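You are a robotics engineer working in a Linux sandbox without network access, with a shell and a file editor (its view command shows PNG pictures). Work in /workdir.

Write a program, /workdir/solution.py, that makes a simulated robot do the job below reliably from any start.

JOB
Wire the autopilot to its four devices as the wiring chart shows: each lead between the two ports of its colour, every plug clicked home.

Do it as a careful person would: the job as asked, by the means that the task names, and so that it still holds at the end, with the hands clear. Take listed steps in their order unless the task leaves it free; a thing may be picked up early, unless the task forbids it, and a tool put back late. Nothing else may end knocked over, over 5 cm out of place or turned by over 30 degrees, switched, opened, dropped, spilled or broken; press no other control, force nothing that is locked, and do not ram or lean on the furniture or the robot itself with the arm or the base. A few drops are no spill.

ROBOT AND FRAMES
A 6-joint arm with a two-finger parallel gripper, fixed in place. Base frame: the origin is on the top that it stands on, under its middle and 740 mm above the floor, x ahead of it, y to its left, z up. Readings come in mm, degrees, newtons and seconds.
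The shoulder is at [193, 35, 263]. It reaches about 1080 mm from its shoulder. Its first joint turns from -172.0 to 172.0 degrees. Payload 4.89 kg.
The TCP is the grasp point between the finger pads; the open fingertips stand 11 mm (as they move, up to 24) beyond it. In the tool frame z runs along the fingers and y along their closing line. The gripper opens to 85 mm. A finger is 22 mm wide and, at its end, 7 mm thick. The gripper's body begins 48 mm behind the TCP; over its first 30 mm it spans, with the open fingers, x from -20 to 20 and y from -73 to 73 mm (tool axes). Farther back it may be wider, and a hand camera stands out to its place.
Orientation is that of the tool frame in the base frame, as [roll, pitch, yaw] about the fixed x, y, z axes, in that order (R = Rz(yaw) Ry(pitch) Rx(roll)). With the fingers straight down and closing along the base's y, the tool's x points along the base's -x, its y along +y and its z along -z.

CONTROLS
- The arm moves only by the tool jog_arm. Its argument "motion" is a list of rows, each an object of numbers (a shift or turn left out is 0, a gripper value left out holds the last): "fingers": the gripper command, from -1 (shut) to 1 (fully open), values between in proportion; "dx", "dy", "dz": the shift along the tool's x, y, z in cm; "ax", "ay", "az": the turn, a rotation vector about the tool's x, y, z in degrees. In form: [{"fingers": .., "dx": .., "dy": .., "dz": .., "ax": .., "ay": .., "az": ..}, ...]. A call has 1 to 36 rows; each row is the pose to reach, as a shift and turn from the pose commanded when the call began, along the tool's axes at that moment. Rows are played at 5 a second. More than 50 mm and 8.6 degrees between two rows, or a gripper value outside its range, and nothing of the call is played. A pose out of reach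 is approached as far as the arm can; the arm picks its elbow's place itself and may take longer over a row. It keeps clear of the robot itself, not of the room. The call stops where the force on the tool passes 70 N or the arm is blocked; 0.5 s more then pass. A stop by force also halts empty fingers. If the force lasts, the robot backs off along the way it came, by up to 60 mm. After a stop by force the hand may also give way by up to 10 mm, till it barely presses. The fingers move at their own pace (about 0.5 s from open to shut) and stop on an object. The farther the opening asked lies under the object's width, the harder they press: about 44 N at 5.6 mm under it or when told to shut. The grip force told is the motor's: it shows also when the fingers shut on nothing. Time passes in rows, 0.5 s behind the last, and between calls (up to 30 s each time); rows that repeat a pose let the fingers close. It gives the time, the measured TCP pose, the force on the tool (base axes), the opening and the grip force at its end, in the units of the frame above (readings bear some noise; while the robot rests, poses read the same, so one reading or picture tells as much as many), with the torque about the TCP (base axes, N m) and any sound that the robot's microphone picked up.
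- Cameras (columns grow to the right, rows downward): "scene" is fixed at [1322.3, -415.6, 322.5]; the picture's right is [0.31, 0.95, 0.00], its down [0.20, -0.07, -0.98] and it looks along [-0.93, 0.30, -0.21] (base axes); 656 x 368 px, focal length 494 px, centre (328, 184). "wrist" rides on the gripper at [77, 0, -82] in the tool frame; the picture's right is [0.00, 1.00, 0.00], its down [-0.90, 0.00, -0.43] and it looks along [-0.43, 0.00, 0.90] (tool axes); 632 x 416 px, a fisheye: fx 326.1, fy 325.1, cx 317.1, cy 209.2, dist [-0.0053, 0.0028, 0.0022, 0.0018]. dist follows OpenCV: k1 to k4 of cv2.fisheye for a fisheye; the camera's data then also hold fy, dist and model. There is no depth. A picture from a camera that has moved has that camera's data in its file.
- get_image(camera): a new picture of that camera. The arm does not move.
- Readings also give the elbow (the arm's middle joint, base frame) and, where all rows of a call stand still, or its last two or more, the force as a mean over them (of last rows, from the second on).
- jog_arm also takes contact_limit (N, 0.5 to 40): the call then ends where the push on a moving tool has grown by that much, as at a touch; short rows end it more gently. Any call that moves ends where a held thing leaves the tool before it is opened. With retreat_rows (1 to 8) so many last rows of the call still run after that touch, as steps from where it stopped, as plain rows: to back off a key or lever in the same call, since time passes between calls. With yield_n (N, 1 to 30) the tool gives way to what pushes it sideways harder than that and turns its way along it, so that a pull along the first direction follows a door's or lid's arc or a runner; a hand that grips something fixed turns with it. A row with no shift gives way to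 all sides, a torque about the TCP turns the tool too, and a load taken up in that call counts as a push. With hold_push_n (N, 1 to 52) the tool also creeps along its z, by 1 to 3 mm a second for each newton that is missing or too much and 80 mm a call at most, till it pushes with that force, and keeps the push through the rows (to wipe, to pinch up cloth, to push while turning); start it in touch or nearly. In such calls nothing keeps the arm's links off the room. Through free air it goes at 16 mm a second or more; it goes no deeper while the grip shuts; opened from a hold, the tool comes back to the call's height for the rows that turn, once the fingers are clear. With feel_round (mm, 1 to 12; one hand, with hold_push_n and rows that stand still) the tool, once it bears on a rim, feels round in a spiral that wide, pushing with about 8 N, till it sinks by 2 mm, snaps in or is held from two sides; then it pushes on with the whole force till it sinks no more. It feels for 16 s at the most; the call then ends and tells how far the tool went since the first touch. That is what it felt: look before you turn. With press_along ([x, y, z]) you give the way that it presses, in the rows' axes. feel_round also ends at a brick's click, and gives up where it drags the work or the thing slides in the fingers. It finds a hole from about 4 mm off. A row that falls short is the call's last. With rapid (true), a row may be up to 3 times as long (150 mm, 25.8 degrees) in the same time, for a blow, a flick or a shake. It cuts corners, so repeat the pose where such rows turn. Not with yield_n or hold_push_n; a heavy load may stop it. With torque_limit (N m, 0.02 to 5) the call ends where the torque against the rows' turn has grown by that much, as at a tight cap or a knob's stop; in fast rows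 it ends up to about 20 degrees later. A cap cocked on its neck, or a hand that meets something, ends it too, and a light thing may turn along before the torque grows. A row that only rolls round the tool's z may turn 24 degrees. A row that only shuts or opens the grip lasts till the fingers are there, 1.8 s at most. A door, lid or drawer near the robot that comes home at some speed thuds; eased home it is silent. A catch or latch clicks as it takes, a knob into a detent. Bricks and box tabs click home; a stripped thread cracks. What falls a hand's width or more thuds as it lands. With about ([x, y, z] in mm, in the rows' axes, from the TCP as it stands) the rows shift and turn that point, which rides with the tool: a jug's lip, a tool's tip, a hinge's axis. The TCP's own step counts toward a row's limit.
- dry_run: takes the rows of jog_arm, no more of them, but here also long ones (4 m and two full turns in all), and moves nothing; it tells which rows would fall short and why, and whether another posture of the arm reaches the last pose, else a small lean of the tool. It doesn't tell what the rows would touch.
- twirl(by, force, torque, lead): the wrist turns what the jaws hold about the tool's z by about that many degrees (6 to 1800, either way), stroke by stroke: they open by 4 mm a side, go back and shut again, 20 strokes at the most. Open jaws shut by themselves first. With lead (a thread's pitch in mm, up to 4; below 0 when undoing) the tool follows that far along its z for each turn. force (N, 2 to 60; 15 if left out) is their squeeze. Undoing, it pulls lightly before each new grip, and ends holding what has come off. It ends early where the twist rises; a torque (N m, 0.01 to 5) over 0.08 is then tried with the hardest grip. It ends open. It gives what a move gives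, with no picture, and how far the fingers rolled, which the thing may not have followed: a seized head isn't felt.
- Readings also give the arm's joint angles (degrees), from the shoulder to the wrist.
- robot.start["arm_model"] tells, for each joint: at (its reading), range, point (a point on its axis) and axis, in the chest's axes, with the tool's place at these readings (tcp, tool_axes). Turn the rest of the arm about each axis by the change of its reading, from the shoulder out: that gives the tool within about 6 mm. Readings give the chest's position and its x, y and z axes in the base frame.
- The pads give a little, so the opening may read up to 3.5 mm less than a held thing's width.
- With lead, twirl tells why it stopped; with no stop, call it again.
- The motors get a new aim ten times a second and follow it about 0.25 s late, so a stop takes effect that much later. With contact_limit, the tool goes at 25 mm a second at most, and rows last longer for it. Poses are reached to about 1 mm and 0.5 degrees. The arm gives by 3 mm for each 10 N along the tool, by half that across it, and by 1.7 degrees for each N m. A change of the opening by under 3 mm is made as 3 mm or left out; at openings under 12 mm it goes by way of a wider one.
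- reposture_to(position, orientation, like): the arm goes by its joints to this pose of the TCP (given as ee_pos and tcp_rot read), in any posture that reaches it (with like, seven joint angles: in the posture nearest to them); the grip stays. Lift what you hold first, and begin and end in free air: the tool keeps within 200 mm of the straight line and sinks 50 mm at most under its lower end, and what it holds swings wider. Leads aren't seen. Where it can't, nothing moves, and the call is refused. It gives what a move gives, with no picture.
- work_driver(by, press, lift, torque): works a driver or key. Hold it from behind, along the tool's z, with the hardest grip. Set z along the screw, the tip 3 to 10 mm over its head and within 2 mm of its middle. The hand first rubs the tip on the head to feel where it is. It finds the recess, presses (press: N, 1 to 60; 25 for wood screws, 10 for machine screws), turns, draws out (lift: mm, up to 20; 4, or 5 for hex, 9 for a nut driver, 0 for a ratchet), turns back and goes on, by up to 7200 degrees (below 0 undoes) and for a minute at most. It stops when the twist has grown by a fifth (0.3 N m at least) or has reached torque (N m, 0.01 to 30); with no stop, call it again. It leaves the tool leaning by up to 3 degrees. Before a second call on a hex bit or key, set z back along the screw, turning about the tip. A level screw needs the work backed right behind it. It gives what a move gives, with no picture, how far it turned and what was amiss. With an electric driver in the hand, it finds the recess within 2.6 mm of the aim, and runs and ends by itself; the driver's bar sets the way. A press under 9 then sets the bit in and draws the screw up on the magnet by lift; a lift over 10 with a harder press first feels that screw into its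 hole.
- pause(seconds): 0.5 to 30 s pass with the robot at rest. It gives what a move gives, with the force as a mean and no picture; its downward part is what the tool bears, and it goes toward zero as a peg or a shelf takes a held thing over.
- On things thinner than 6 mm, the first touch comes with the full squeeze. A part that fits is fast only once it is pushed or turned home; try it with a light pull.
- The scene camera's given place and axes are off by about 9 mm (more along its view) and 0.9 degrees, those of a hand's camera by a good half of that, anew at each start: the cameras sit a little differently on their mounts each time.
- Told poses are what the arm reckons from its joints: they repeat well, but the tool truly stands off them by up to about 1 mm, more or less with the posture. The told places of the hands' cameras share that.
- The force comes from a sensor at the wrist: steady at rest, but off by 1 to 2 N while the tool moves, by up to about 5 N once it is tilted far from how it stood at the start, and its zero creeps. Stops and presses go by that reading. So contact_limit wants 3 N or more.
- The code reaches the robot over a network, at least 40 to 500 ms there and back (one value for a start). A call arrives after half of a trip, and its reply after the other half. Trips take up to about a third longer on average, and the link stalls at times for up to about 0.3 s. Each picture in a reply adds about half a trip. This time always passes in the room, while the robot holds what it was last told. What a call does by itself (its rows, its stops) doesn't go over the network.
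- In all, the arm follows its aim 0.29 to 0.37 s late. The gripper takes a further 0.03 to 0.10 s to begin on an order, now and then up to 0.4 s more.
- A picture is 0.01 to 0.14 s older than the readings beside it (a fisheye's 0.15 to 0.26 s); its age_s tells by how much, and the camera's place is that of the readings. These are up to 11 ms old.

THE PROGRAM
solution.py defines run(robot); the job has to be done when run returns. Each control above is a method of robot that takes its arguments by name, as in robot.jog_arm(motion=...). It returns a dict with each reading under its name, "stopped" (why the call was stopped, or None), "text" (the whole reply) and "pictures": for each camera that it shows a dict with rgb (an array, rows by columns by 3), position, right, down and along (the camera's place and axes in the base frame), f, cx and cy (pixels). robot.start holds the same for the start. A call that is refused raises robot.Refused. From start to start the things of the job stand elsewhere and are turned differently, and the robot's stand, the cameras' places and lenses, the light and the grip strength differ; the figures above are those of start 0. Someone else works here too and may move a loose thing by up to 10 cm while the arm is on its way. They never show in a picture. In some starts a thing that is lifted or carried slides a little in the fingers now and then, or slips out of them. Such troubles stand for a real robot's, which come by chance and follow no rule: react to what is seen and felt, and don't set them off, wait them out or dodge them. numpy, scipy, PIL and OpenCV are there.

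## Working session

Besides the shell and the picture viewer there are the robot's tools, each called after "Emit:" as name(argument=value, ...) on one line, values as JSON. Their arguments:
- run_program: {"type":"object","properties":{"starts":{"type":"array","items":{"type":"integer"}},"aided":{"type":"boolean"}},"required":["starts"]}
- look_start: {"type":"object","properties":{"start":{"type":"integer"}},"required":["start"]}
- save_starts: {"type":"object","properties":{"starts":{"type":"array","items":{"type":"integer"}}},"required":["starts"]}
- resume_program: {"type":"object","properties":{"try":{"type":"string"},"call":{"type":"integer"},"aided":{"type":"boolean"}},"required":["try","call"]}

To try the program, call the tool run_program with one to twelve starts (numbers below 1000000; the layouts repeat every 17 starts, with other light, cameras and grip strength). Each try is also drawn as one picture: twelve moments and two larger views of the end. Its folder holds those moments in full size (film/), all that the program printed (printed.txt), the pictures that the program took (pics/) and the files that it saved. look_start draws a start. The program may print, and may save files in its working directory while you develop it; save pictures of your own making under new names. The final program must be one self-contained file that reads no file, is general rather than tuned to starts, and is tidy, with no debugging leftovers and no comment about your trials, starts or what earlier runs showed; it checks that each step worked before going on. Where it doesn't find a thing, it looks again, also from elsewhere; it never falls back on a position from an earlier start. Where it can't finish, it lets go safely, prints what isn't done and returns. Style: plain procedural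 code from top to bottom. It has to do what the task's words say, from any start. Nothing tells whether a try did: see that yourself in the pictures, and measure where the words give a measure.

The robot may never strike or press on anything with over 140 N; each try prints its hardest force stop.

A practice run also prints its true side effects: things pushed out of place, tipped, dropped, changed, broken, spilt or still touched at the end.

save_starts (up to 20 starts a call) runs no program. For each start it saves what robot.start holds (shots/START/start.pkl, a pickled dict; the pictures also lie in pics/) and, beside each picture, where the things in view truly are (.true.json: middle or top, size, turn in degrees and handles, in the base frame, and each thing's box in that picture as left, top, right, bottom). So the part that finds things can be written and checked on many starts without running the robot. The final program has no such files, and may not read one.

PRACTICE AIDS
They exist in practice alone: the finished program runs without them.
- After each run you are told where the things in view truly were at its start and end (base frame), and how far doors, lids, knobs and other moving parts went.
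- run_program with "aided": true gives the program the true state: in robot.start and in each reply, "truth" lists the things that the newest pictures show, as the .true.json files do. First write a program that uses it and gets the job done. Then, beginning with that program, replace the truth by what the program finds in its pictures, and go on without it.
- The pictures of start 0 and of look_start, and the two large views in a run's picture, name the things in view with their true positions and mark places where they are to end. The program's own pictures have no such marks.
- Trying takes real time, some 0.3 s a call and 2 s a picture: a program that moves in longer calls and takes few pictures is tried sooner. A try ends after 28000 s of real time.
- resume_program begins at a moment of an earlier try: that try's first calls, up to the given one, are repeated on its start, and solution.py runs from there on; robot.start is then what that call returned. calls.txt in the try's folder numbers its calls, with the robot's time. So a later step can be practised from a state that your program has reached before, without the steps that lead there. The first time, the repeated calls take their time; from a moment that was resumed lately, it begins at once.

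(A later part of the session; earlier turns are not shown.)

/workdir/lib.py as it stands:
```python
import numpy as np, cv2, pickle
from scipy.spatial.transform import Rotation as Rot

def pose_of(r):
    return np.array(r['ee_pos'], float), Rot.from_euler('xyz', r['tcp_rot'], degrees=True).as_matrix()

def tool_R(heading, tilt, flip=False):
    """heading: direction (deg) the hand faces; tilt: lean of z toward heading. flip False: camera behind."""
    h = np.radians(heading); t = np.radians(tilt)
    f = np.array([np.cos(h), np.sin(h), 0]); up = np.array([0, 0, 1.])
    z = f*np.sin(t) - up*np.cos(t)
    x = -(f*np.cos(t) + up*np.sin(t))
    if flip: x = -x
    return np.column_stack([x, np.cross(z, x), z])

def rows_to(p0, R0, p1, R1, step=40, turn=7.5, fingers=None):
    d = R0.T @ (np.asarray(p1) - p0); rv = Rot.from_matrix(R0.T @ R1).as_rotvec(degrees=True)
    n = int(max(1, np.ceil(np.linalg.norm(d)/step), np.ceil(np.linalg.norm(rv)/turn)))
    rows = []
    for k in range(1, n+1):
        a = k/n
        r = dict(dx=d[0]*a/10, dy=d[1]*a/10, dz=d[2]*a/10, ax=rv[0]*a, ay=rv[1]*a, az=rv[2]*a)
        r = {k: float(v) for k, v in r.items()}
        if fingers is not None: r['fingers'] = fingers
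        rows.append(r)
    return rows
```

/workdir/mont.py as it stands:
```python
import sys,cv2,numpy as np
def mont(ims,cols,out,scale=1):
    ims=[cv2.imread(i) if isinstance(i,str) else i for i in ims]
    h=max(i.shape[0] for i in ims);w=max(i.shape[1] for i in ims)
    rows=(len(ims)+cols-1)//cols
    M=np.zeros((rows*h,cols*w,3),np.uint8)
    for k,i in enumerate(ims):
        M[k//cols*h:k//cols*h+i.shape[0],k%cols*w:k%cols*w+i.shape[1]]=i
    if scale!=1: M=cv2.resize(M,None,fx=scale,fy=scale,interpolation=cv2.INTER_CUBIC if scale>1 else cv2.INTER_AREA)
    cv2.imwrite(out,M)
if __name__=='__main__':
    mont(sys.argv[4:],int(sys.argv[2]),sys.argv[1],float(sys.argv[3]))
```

View /workdir/tmp/a.png

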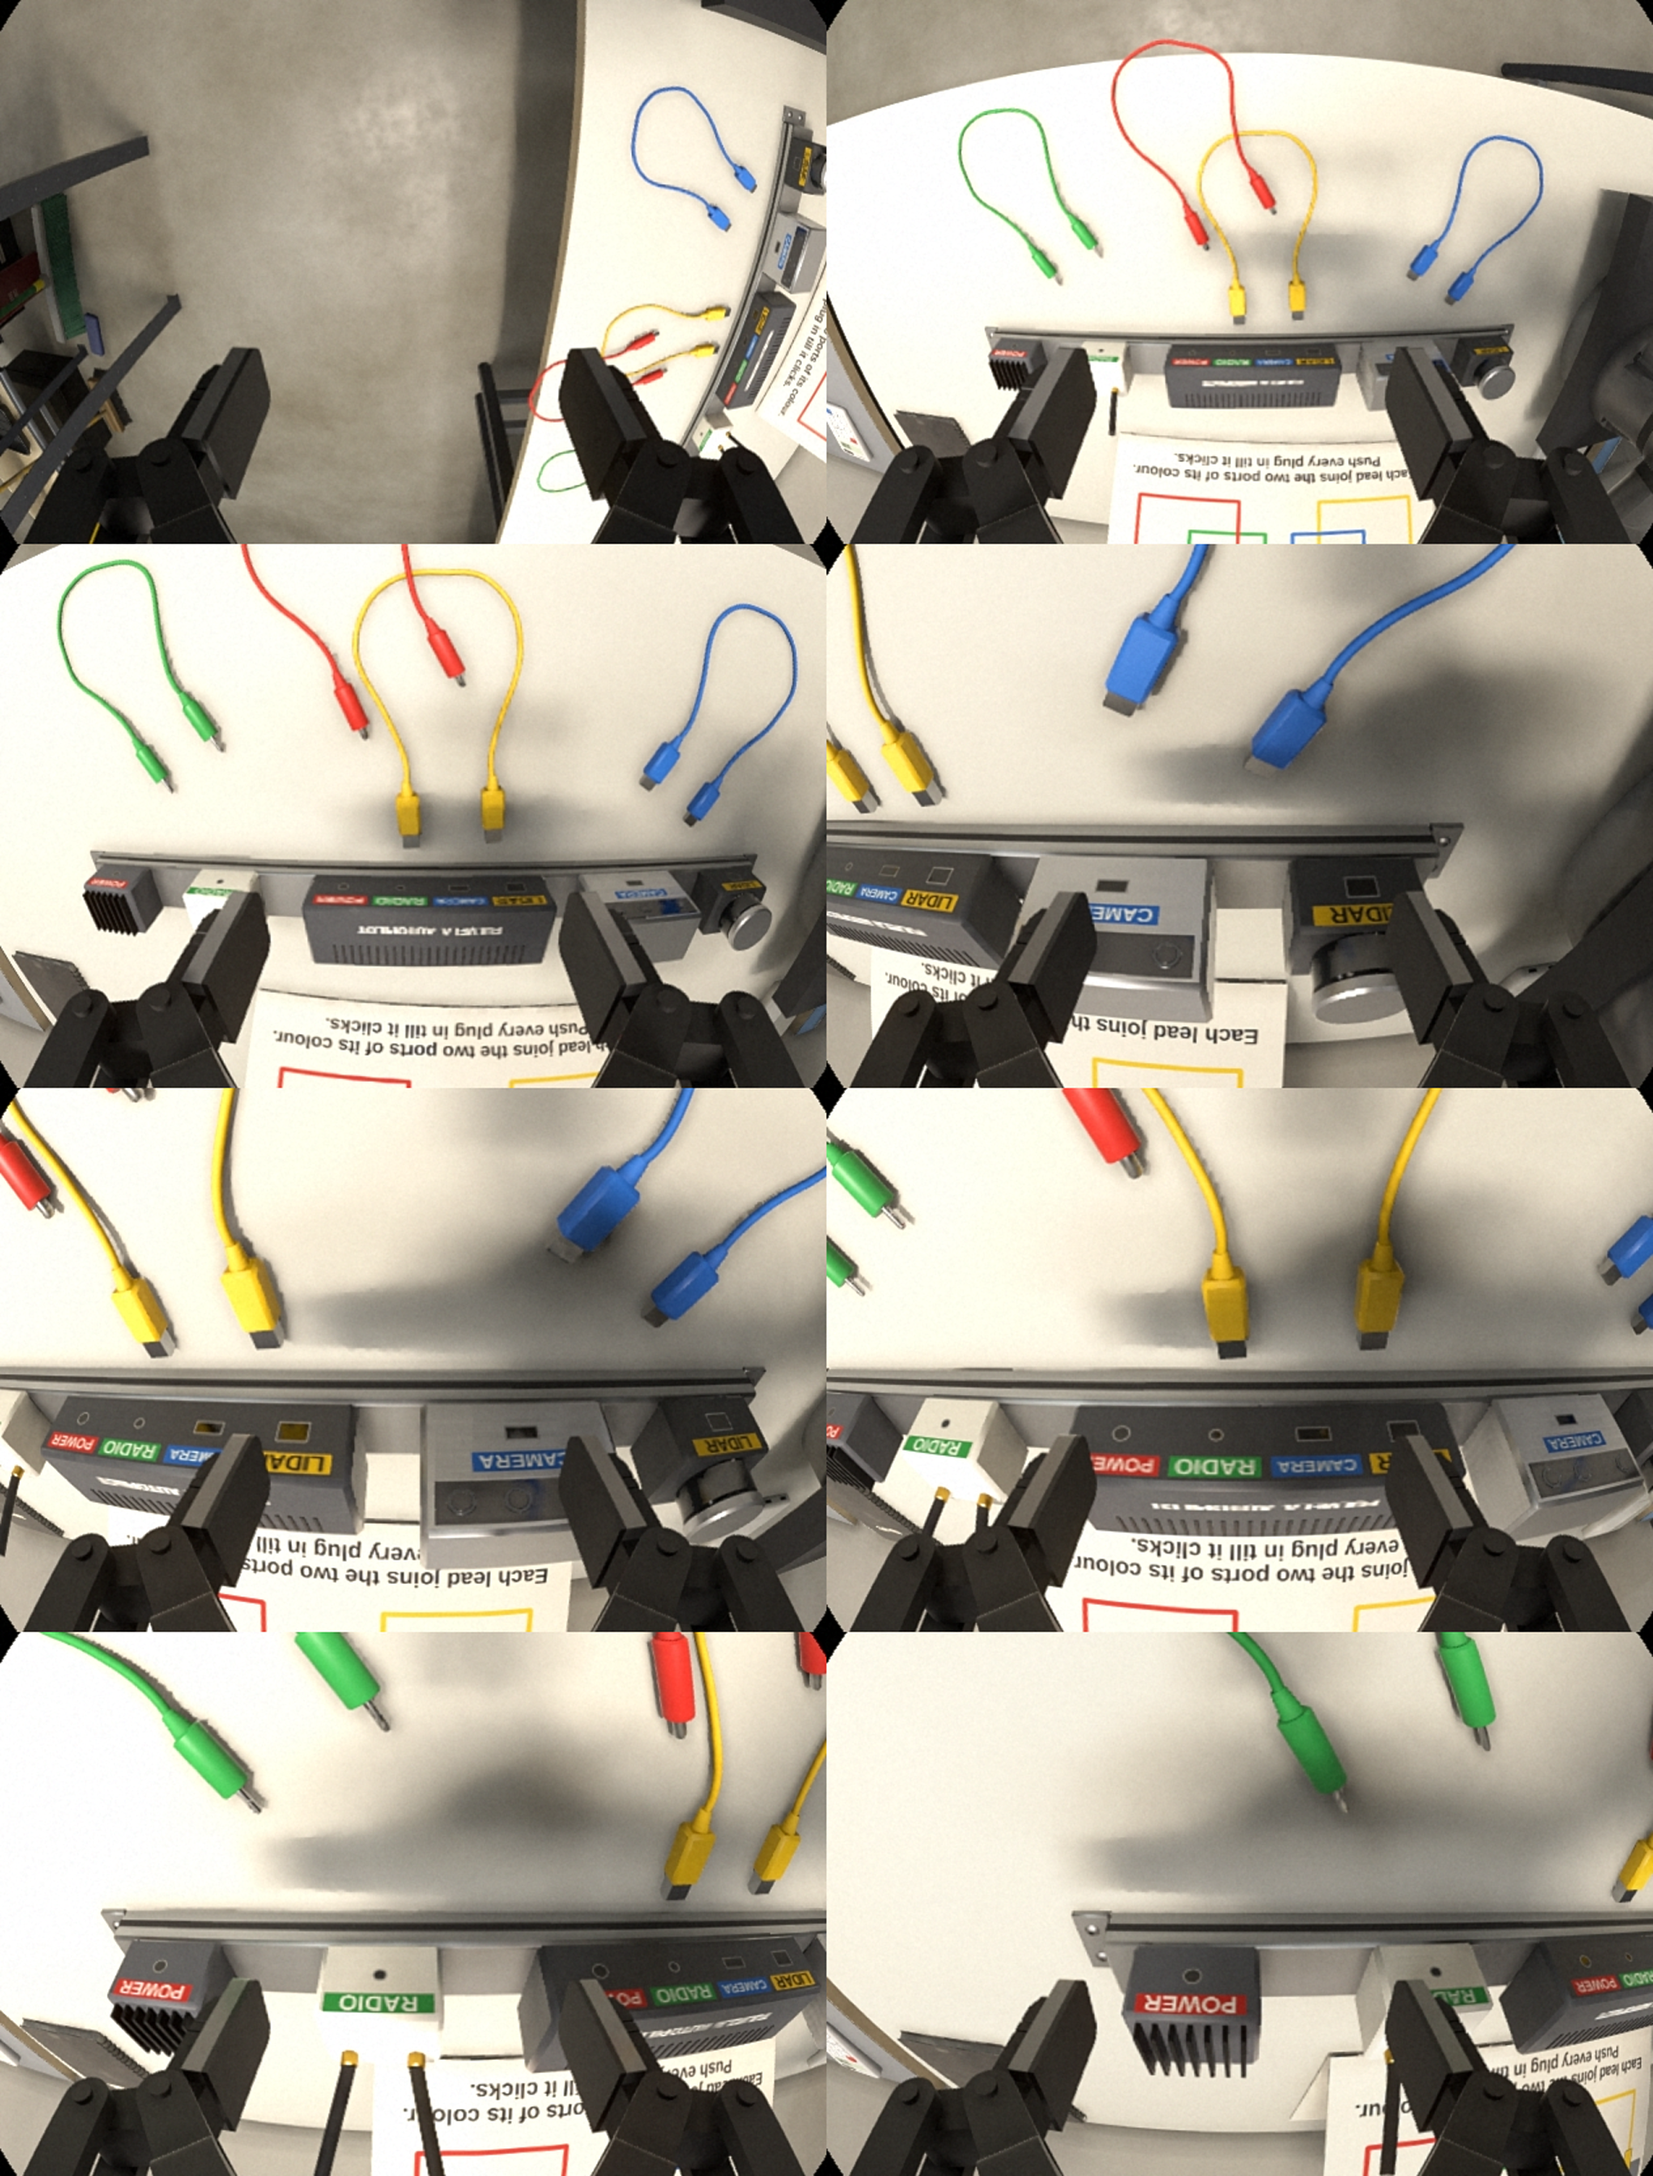

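View /workdir/runs/003_start0/film.png

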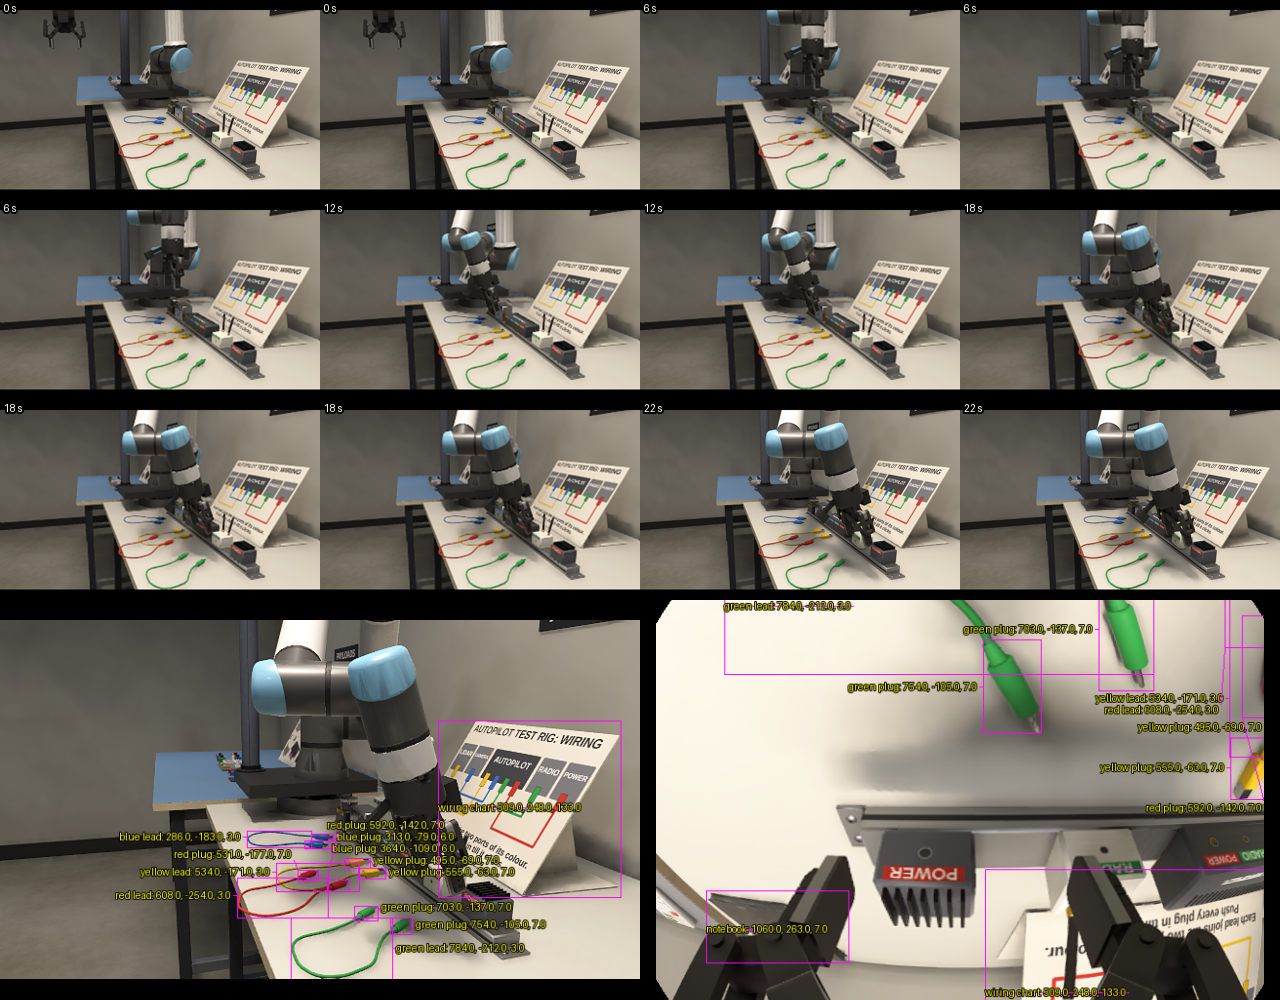

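```bash
cd /workdir; cat >> lib.py <<'E'

def project(cam, P):
    P = np.asarray(P, float)
    q = (P - cam['position']) @ np.column_stack([cam['right'], cam['down'], cam['along']])
    r = np.hypot(q[..., 0], q[..., 1]) + 1e-9
    th = np.arctan2(r, q[..., 2]); t2 = th*th; k = cam['dist']
    s = th*(1 + t2*(k[0] + t2*(k[1] + t2*(k[2] + t2*k[3]))))/r
    return np.stack([cam['cx'] + cam['f']*s*q[..., 0], cam['cy'] + cam['fy']*s*q[..., 1]], -1)

def rays(cam, uv):
    uv = np.asarray(uv, float)
    x = (uv[..., 0] - cam['cx'])/cam['f']; y = (uv[..., 1] - cam['cy'])/cam['fy']
    d = np.hypot(x, y) + 1e-12; th = d.copy(); k = cam['dist']
    for _ in range(5):
        t2 = th*th
        th = d/(1 + t2*(k[0] + t2*(k[1] + t2*(k[2] + t2*k[3]))))
    s = np.sin(th)/d
    return np.stack([x*s, y*s, np.cos(th)], -1) @ np.array([cam['right'], cam['down'], cam['along']])

def triang(obs):
    A = np.zeros((3, 3)); b = np.zeros(3)
    for cam, uv in obs:
        d = rays(cam, uv); M = np.eye(3) - np.outer(d, d); A += M; b += M @ cam['position']
    return np.linalg.solve(A, b)

def rectify(cam, o, u, v, us, vs):
    P = np.asarray(o, float) + us[None, :, None]*np.asarray(u, float) + vs[:, None, None]*np.asarray(v, float)
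    m = project(cam, P).astype(np.float32)
    return cv2.remap(cam['rgb'], m[..., 0], m[..., 1], cv2.INTER_CUBIC)
E
cat > t1.py <<'E'
from lib import *
L=pickle.load(open('runs/003_start0/log.pkl','rb'))
C=[b['pictures']['wrist'] for a,b in L]
s=1896/1680/1.5
def px(k,x,y): # k index in montage
    return np.array([x*s-(k%2)*632,y*s-(k//2)*416])
for n,o in dict(lidar=[(3,1385,901),(4,731,1445)],cam=[(3,1131,901),(4,529,1455),(5,1591,1443)],aY=[(3,955,889),(4,298,1453),(5,1426,1452)],aB=[(4,213,1451),(5,1334,1457),(6,744,1994)],aG=[(4,141,1446),(5,1236,1458),(6,685,1998)],aR=[(4,84,1441),(5,1139,1457),(6,611,2003)],radio=[(5,961,1447),(6,385,2007),(7,1458,2004)],power=[(6,162,1998),(7,1212,2008)]).items():
    print(n,triang([(C[k-1],px(k,x,y)) for k,x,y in o]).round(1))
for a,b in L:
    p,R=pose_of(a); c=b['pictures']['wrist']; print(R.T@(c['position']-p),R.T@c['along'],R.T@c['right'],c['age_s'],b['taken'])
E
python3 t1.py
```

```text
lidar [280.2 -27.3  41.7]
cam [385.6 -26.7  41.1]
aY [481.  -26.6  39.9]
aB [520.9 -26.4  40.7]
aG [560.7 -27.4  41.2]
aR [600.6 -27.4  41.3]
radio [696.1 -26.7  41. ]
power [800.8 -27.3  41.2]
[ 76.84323096  -0.17917067 -82.6671383 ] [-0.43167276 -0.00174741  0.90204736] [-0.0017053   1.00001401  0.00118773] 0.184 
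[ 77.11526694  -0.76005289 -82.16682983] [-4.31139508e-01  8.03553832e-06  9.02222780e-01] [-6.73211009e-04  1.00001617e+00 -2.33671258e-04] 0.163 
[ 76.75656879  -0.9125446  -82.34055143] [-0.43072869  0.00370729  0.90249384] [-6.39136958e-04  9.99991355e-01 -4.53548909e-03] 0.177 
[ 76.60271352  -0.43859549 -82.18322162] [-0.43098532 -0.00229328  0.90237897] [-8.35279493e-04  9.99999341e-01  2.19777375e-03] 0.185 
[ 76.6087772   -0.99354013 -82.53531446] [-0.4290732  -0.00218814  0.90331952] [3.31279213e-04 1.00000756e+00 2.55686017e-03] 0.165 
[ 76.58285972  -0.4        -82.20118976] [-0.43140553 -0.003       0.90216895] [-0.00145268  1.          0.00275495] 0.162 
[ 76.6506073  -0.6       -82.0130136] [-0.43140553 -0.0032      0.90216895] [-0.00116288  1.          0.00296946] 0.189 
```

```bash
cd /workdir; cat > explore2.py <<'E'
def run(robot):
    S = {'r': robot.start}
    log = []
    def go(p, R, fingers=None, **k):
        p0, R0 = pose_of(S['r'])
        rows = rows_to(p0, R0, p, R, fingers=fingers)
        S['r'] = robot.jog_arm(motion=rows, **k)
        a = S['r']
        S['r'] = robot.pause(seconds=0.5)
        print('goal', np.round(p, 1), 'end', a['ee_pos'], a['tcp_rot'], 'paused', S['r']['ee_pos'], S['r']['tcp_rot'], a['stopped'], S['r']['grip_width'], S['r']['wrist_force'])
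    def snap(c='wrist'):
        r = robot.get_image(camera=c)
        log.append((S['r'], r))
    go([550, -200, 300], tool_R(90, 0)); snap()
    for x, h, t, y, z in [(300, 100, 35, -70, 70), (340, 90, 35, -70, 70), (385, 70, 35, -70, 70), (385, 110, 15, -70, 70), (500, 90, 35, -65, 70), (540, 120, 35, -70, 70), (540, 60, 35, -70, 70), (580, 90, 35, -65, 70),
                          (540, 90, 0, -80, 70), (540, 90, 45, -90, 90), (700, 90, 35, -70, 70), (750, 110, 30, -80, 70), (800, 90, 35, -70, 70), (800, 70, 15, -80, 70)]:
        go([x, y, z], tool_R(h, t)); snap()
    go([880, -150, 90], tool_R(90, 15)); snap(); snap('scene')
    for f in [-0.3, -0.6, -1]:
        go([880, -150, 90], tool_R(90, 15), fingers=f); snap()
    snap('scene')
    for f in [-1, -0.7, -0.4, 1]:
        go([880, -150, 45], tool_R(90, 0), fingers=f)
        r = robot.jog_arm(motion=[dict(dz=0.1*k) for k in range(1, 37)], contact_limit=4)
        print(r['text'])
        S['r'] = robot.pause(seconds=0.5)
        print(S['r']['ee_pos'], S['r']['wrist_force'], S['r']['grip_width'])
        go([880, -150, 45], tool_R(90, 0))
    pickle.dump(log, open('log.pkl', 'wb'))
E
cat lib.py explore2.py > solution.py
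```

```text
(no output)
```

Emit:
run_program(starts=[0])

```text
start 0: the program ran to its end; ended at 146 s after 83 calls; force stops 0; side effects: none; picture: runs/004_start0/film.png
truly, at the start (base frame, mm): yellow lead middle [534.0, -171.0, 3.0]; yellow plug middle [495.0, -69.0, 7.0], turned 5.0 degrees; yellow plug middle [555.0, -63.0, 7.0], turned 4.0 degrees; blue lead middle [286.0, -183.0, 3.0]; blue plug middle [313.0, -79.0, 6.0], turned -31.0 degrees; blue plug middle [364.0, -109.0, 6.0], turned -31.0 degrees; green lead middle [784.0, -212.0, 3.0]; green plug middle [703.0, -137.0, 7.0], turned 31.0 degrees; green plug middle [754.0, -105.0, 7.0], turned 31.0 degrees; red lead middle [608.0, -254.0, 3.0]; red plug middle [531.0, -177.0, 7.0], turned 28.0 degrees; red plug middle [592.0, -142.0, 7.0], turned 23.0 degrees
truly, at the end (base frame, mm): yellow lead middle [534.0, -171.0, 3.0]; yellow plug middle [495.0, -69.0, 7.0], turned 5.0 degrees; yellow plug middle [555.0, -63.0, 7.0], turned 4.0 degrees; blue lead middle [286.0, -183.0, 3.0]; blue plug middle [313.0, -79.0, 6.0], turned -31.0 degrees; blue plug middle [364.0, -109.0, 6.0], turned -31.0 degrees; green lead middle [784.0, -212.0, 3.0]; green plug middle [703.0, -137.0, 7.0], turned 31.0 degrees; green plug middle [754.0, -105.0, 7.0], turned 31.0 degrees; red lead middle [608.0, -254.0, 3.0]; red plug middle [531.0, -177.0, 7.0], turned 28.0 degrees; red plug middle [592.0, -142.0, 7.0], turned 23.0 degrees
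179.8, 0.1, -90.0]
wrist_force: [-0.1, 0.1, 1.0]
moment: [-0.02, 0.02, 0.01]
grip_width: 12.7
gripper_force: 0.1
joint angles: [-19.6, 63.3, 0.0, 55.2, 118.3, 90.0, -109.6]
elbow: [419.9, -121.0, 454.1]
joints allow a turn about the tool's z of: [280.0, -60.0]
chest position: [0.1, 0.1, 263.1]
chest axes: [[1.0, 0.0, 0.0], [0.0, 1.0, 0.0], [0.0, 0.0, 1.0]]
stopped in row 25: the force on the tool changed by as much as was asked; the commanded pose now lies on the row's line, as far along as the tool got
[880.6, -149.7, 24.1] [-0.1, 0.1, 0.7] 12.7
goal [ 880 -150   45] end [879.7, -150.5, 44.6] [179.9, 0.1, -90.0] paused [879.5, -150.5, 44.8] [179.9, 0.1, -90.0] None 12.7 [0.2, -0.3, -0.4]
goal [ 880 -150   45] end [879.8, -149.5, 44.6] [179.9, 0.1, -90.0] paused [879.8, -149.5, 44.7] [179.9, 0.1, -90.0] None 25.9 [0.3, 0.0, -0.4]
clock: 125.5
ee_pos: [879.7, -149.7, 23.6]
tcp_rot: [-180.0, 0.1, -90.0]
wrist_force: [0.2, 0.0, 0.9]
moment: [0.01, -0.02, 0.03]
grip_width: 25.9
gripper_force: 0.1
joint angles: [-19.6, 63.2, 0.0, 55.6, 118.7, 90.0, -109.6]
elbow: [420.0, -121.0, 455.1]
joints allow a turn about the tool's z of: [280.0, -60.0]
chest position: [0.1, 0.1, 263.1]
chest axes: [[1.0, 0.0, 0.0], [0.0, 1.0, 0.0], [0.0, 0.0, 1.0]]
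stopped in row 25: the force on the tool changed by as much as was asked; the commanded pose now lies on the row's line, as far along as the tool got
[879.7, -149.7, 23.6] [0.1, -0.3, 0.6] 25.9
goal [ 880 -150   45] end [880.3, -149.7, 45.0] [-180.0, 0.1, -90.0] paused [880.4, -149.7, 45.1] [179.9, 0.1, -90.0] None 25.9 [0.0, -0.4, -0.5]
goal [ 880 -150   45] end [880.3, -150.3, 45.2] [-179.7, -0.2, -90.0] paused [880.4, -150.5, 45.1] [-179.7, -0.1, -90.0] None 84.7 [0.6, -0.6, -0.2]
clock: 141.7
ee_pos: [880.3, -150.3, 10.9]
tcp_rot: [-179.9, -0.1, -90.0]
wrist_force: [0.1, -0.4, 1.1]
moment: [0.05, 0.08, 0.01]
grip_width: 85.2
gripper_force: 0.3
joint angles: [-19.6, 64.2, 0.0, 55.7, 120.0, 90.1, -109.6]
elbow: [423.1, -121.9, 447.7]
joints allow a turn about the tool's z of: [280.0, -60.0]
chest position: [0.1, 0.1, 263.1]
chest axes: [[1.0, 0.0, 0.0], [0.0, 1.0, 0.0], [0.0, 0.0, 1.0]]
stopped in row 36: the force on the tool changed by as much as was asked; the commanded pose now lies on the row's line, as far along as the tool got
[880.3, -150.3, 11.0] [-0.3, 0.0, 1.0] 85.2
goal [ 880 -150   45] end [879.3, -149.7, 44.2] [-179.7, -0.1, -90.0] paused [879.3, -149.7, 44.4] [-179.7, -0.1, -90.0] None 84.7 [-0.2, -0.7, -1.0]
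```

```bash
cd /workdir; grep -E "^goal|^\[|stopped" runs/004_start0/printed.txt; python3 mont.py tmp/a.png 3 1 $(ls runs/004_start0/pics/*wrist.png | tail -n +3); python3 mont.py tmp/b.png 1 2 $(ls runs/004_start0/pics/*scene.png | tail -n 2)
```

```text
goal [ 550 -200  300] end [550.3, -200.4, 300.1] [179.8, -0.1, -90.0] paused [550.2, -200.5, 300.1] [179.9, -0.1, -90.1] None 85.2 [-0.3, -0.3, -0.2]
goal [300 -70  70] end [300.3, -69.3, 70.6] [-179.9, 35.3, -79.8] paused [300.4, -69.3, 70.6] [-180.0, 35.2, -79.8] None 85.2 [0.4, 0.5, 1.2]
goal [340 -70  70] end [339.4, -70.4, 69.6] [-179.9, 35.0, -90.0] paused [339.4, -70.5, 69.6] [-179.9, 35.0, -90.0] None 85.2 [0.2, 0.8, 0.9]
goal [385 -70  70] end [385.0, -69.6, 70.2] [-179.9, 35.1, -109.9] paused [384.9, -69.6, 70.2] [-179.8, 35.2, -109.9] None 85.2 [0.2, 0.6, 0.9]
goal [385 -70  70] end [385.7, -70.5, 69.7] [179.8, 14.8, -70.0] paused [385.6, -70.4, 69.7] [179.8, 14.8, -70.0] None 85.2 [0.1, 0.2, 0.2]
goal [500 -65  70] end [499.8, -64.6, 69.8] [179.8, 34.8, -90.3] paused [499.8, -64.8, 69.8] [-180.0, 34.8, -90.3] None 85.2 [-0.2, 0.9, 0.8]
goal [540 -70  70] end [539.7, -69.8, 69.5] [-180.0, 35.2, -59.7] paused [539.8, -70.0, 69.5] [-180.0, 35.2, -59.7] None 85.2 [0.0, 0.7, 0.9]
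goal [540 -70  70] end [540.8, -70.1, 71.0] [-179.8, 35.0, -119.9] paused [540.7, -70.0, 70.8] [-179.7, 35.0, -119.8] None 85.2 [0.3, 0.8, 0.6]
goal [580 -65  70] end [579.5, -64.8, 69.5] [179.7, 35.2, -90.2] paused [579.9, -65.1, 69.6] [179.8, 35.2, -90.2] None 85.2 [0.2, 0.8, 0.8]
goal [540 -80  70] end [539.6, -79.8, 69.9] [-179.9, -0.1, -90.1] paused [539.8, -79.8, 69.9] [-180.0, -0.1, -90.1] None 85.2 [0.8, 0.3, 0.2]
goal [540 -90  90] end [539.9, -90.6, 90.7] [180.0, 45.1, -90.2] paused [540.1, -90.6, 90.6] [180.0, 45.2, -90.3] None 85.2 [0.4, 1.0, 1.2]
goal [700 -70  70] end [699.3, -68.8, 69.6] [179.9, 34.9, -89.5] paused [699.3, -68.7, 69.5] [-179.9, 34.9, -89.5] None 85.2 [0.6, 0.2, 1.1]
goal [750 -80  70] end [750.0, -79.5, 69.5] [179.9, 30.1, -70.2] paused [750.2, -79.7, 69.7] [180.0, 30.1, -70.3] None 85.2 [0.0, 0.7, 1.1]
goal [800 -70  70] end [800.1, -69.9, 70.0] [179.9, 34.9, -89.9] paused [800.1, -69.9, 70.0] [180.0, 35.0, -89.9] None 85.2 [0.3, 0.7, 1.3]
goal [800 -80  70] end [800.3, -79.8, 70.4] [179.9, 15.0, -109.9] paused [800.2, -80.0, 70.3] [179.9, 14.9, -109.9] None 85.2 [0.4, 0.3, 0.3]
goal [ 880 -150   90] end [879.6, -150.5, 89.9] [179.7, 14.8, -90.0] paused [879.8, -150.5, 89.9] [179.8, 14.8, -90.1] None 85.2 [0.6, 0.3, 0.3]
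goal [ 880 -150   90] end [880.1, -149.6, 89.8] [-179.7, 15.1, -89.9] paused [880.1, -149.5, 89.8] [-179.7, 15.1, -89.9] None 30.0 [0.1, 0.4, 0.6]
goal [ 880 -150   90] end [879.9, -150.7, 89.8] [179.8, 15.3, -90.1] paused [880.0, -150.7, 90.0] [179.8, 15.3, -90.1] None 16.8 [0.5, 0.2, 0.7]
goal [ 880 -150   90] end [880.2, -149.6, 90.1] [-179.8, 14.6, -90.0] paused [880.1, -149.6, 90.1] [-179.8, 14.6, -90.0] None 0.0 [0.5, 0.1, 0.5]
goal [ 880 -150   45] end [880.0, -149.5, 45.2] [179.8, 0.3, -90.0] paused [880.0, -149.5, 45.1] [179.8, 0.1, -90.0] None 0.0 [0.2, -0.1, 0.4]
stopped in row 25: the force on the tool changed by as much as was asked; the commanded pose now lies on the row's line, as far along as the tool got
[879.9, -149.5, 23.9] [-0.4, -0.3, 0.6] 0.0
goal [ 880 -150   45] end [879.5, -150.5, 44.4] [-179.7, 0.0, -90.0] paused [879.5, -150.4, 44.4] [-179.7, 0.0, -90.0] None 0.0 [0.2, -0.2, -0.7]
goal [ 880 -150   45] end [879.7, -149.4, 45.3] [179.8, 0.1, -90.0] paused [879.8, -149.4, 45.3] [179.8, 0.1, -90.0] None 12.7 [0.2, -0.3, 0.5]
stopped in row 25: the force on the tool changed by as much as was asked; the commanded pose now lies on the row's line, as far along as the tool got
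[880.6, -149.7, 24.1] [-0.1, 0.1, 0.7] 12.7
goal [ 880 -150   45] end [879.7, -150.5, 44.6] [179.9, 0.1, -90.0] paused [879.5, -150.5, 44.8] [179.9, 0.1, -90.0] None 12.7 [0.2, -0.3, -0.4]
goal [ 880 -150   45] end [879.8, -149.5, 44.6] [179.9, 0.1, -90.0] paused [879.8, -149.5, 44.7] [179.9, 0.1, -90.0] None 25.9 [0.3, 0.0, -0.4]
stopped in row 25: the force on the tool changed by as much as was asked; the commanded pose now lies on the row's line, as far along as the tool got
[879.7, -149.7, 23.6] [0.1, -0.3, 0.6] 25.9
goal [ 880 -150   45] end [880.3, -149.7, 45.0] [-180.0, 0.1, -90.0] paused [880.4, -149.7, 45.1] [179.9, 0.1, -90.0] None 25.9 [0.0, -0.4, -0.5]
goal [ 880 -150   45] end [880.3, -150.3, 45.2] [-179.7, -0.2, -90.0] paused [880.4, -150.5, 45.1] [-179.7, -0.1, -90.0] None 84.7 [0.6, -0.6, -0.2]
stopped in row 36: the force on the tool changed by as much as was asked; the commanded pose now lies on the row's line, as far along as the tool got
[880.3, -150.3, 11.0] [-0.3, 0.0, 1.0] 85.2
goal [ 880 -150   45] end [879.3, -149.7, 44.2] [-179.7, -0.1, -90.0] paused [879.3, -149.7, 44.4] [-179.7, -0.1, -90.0] None 84.7 [-0.2, -0.7, -1.0]
```

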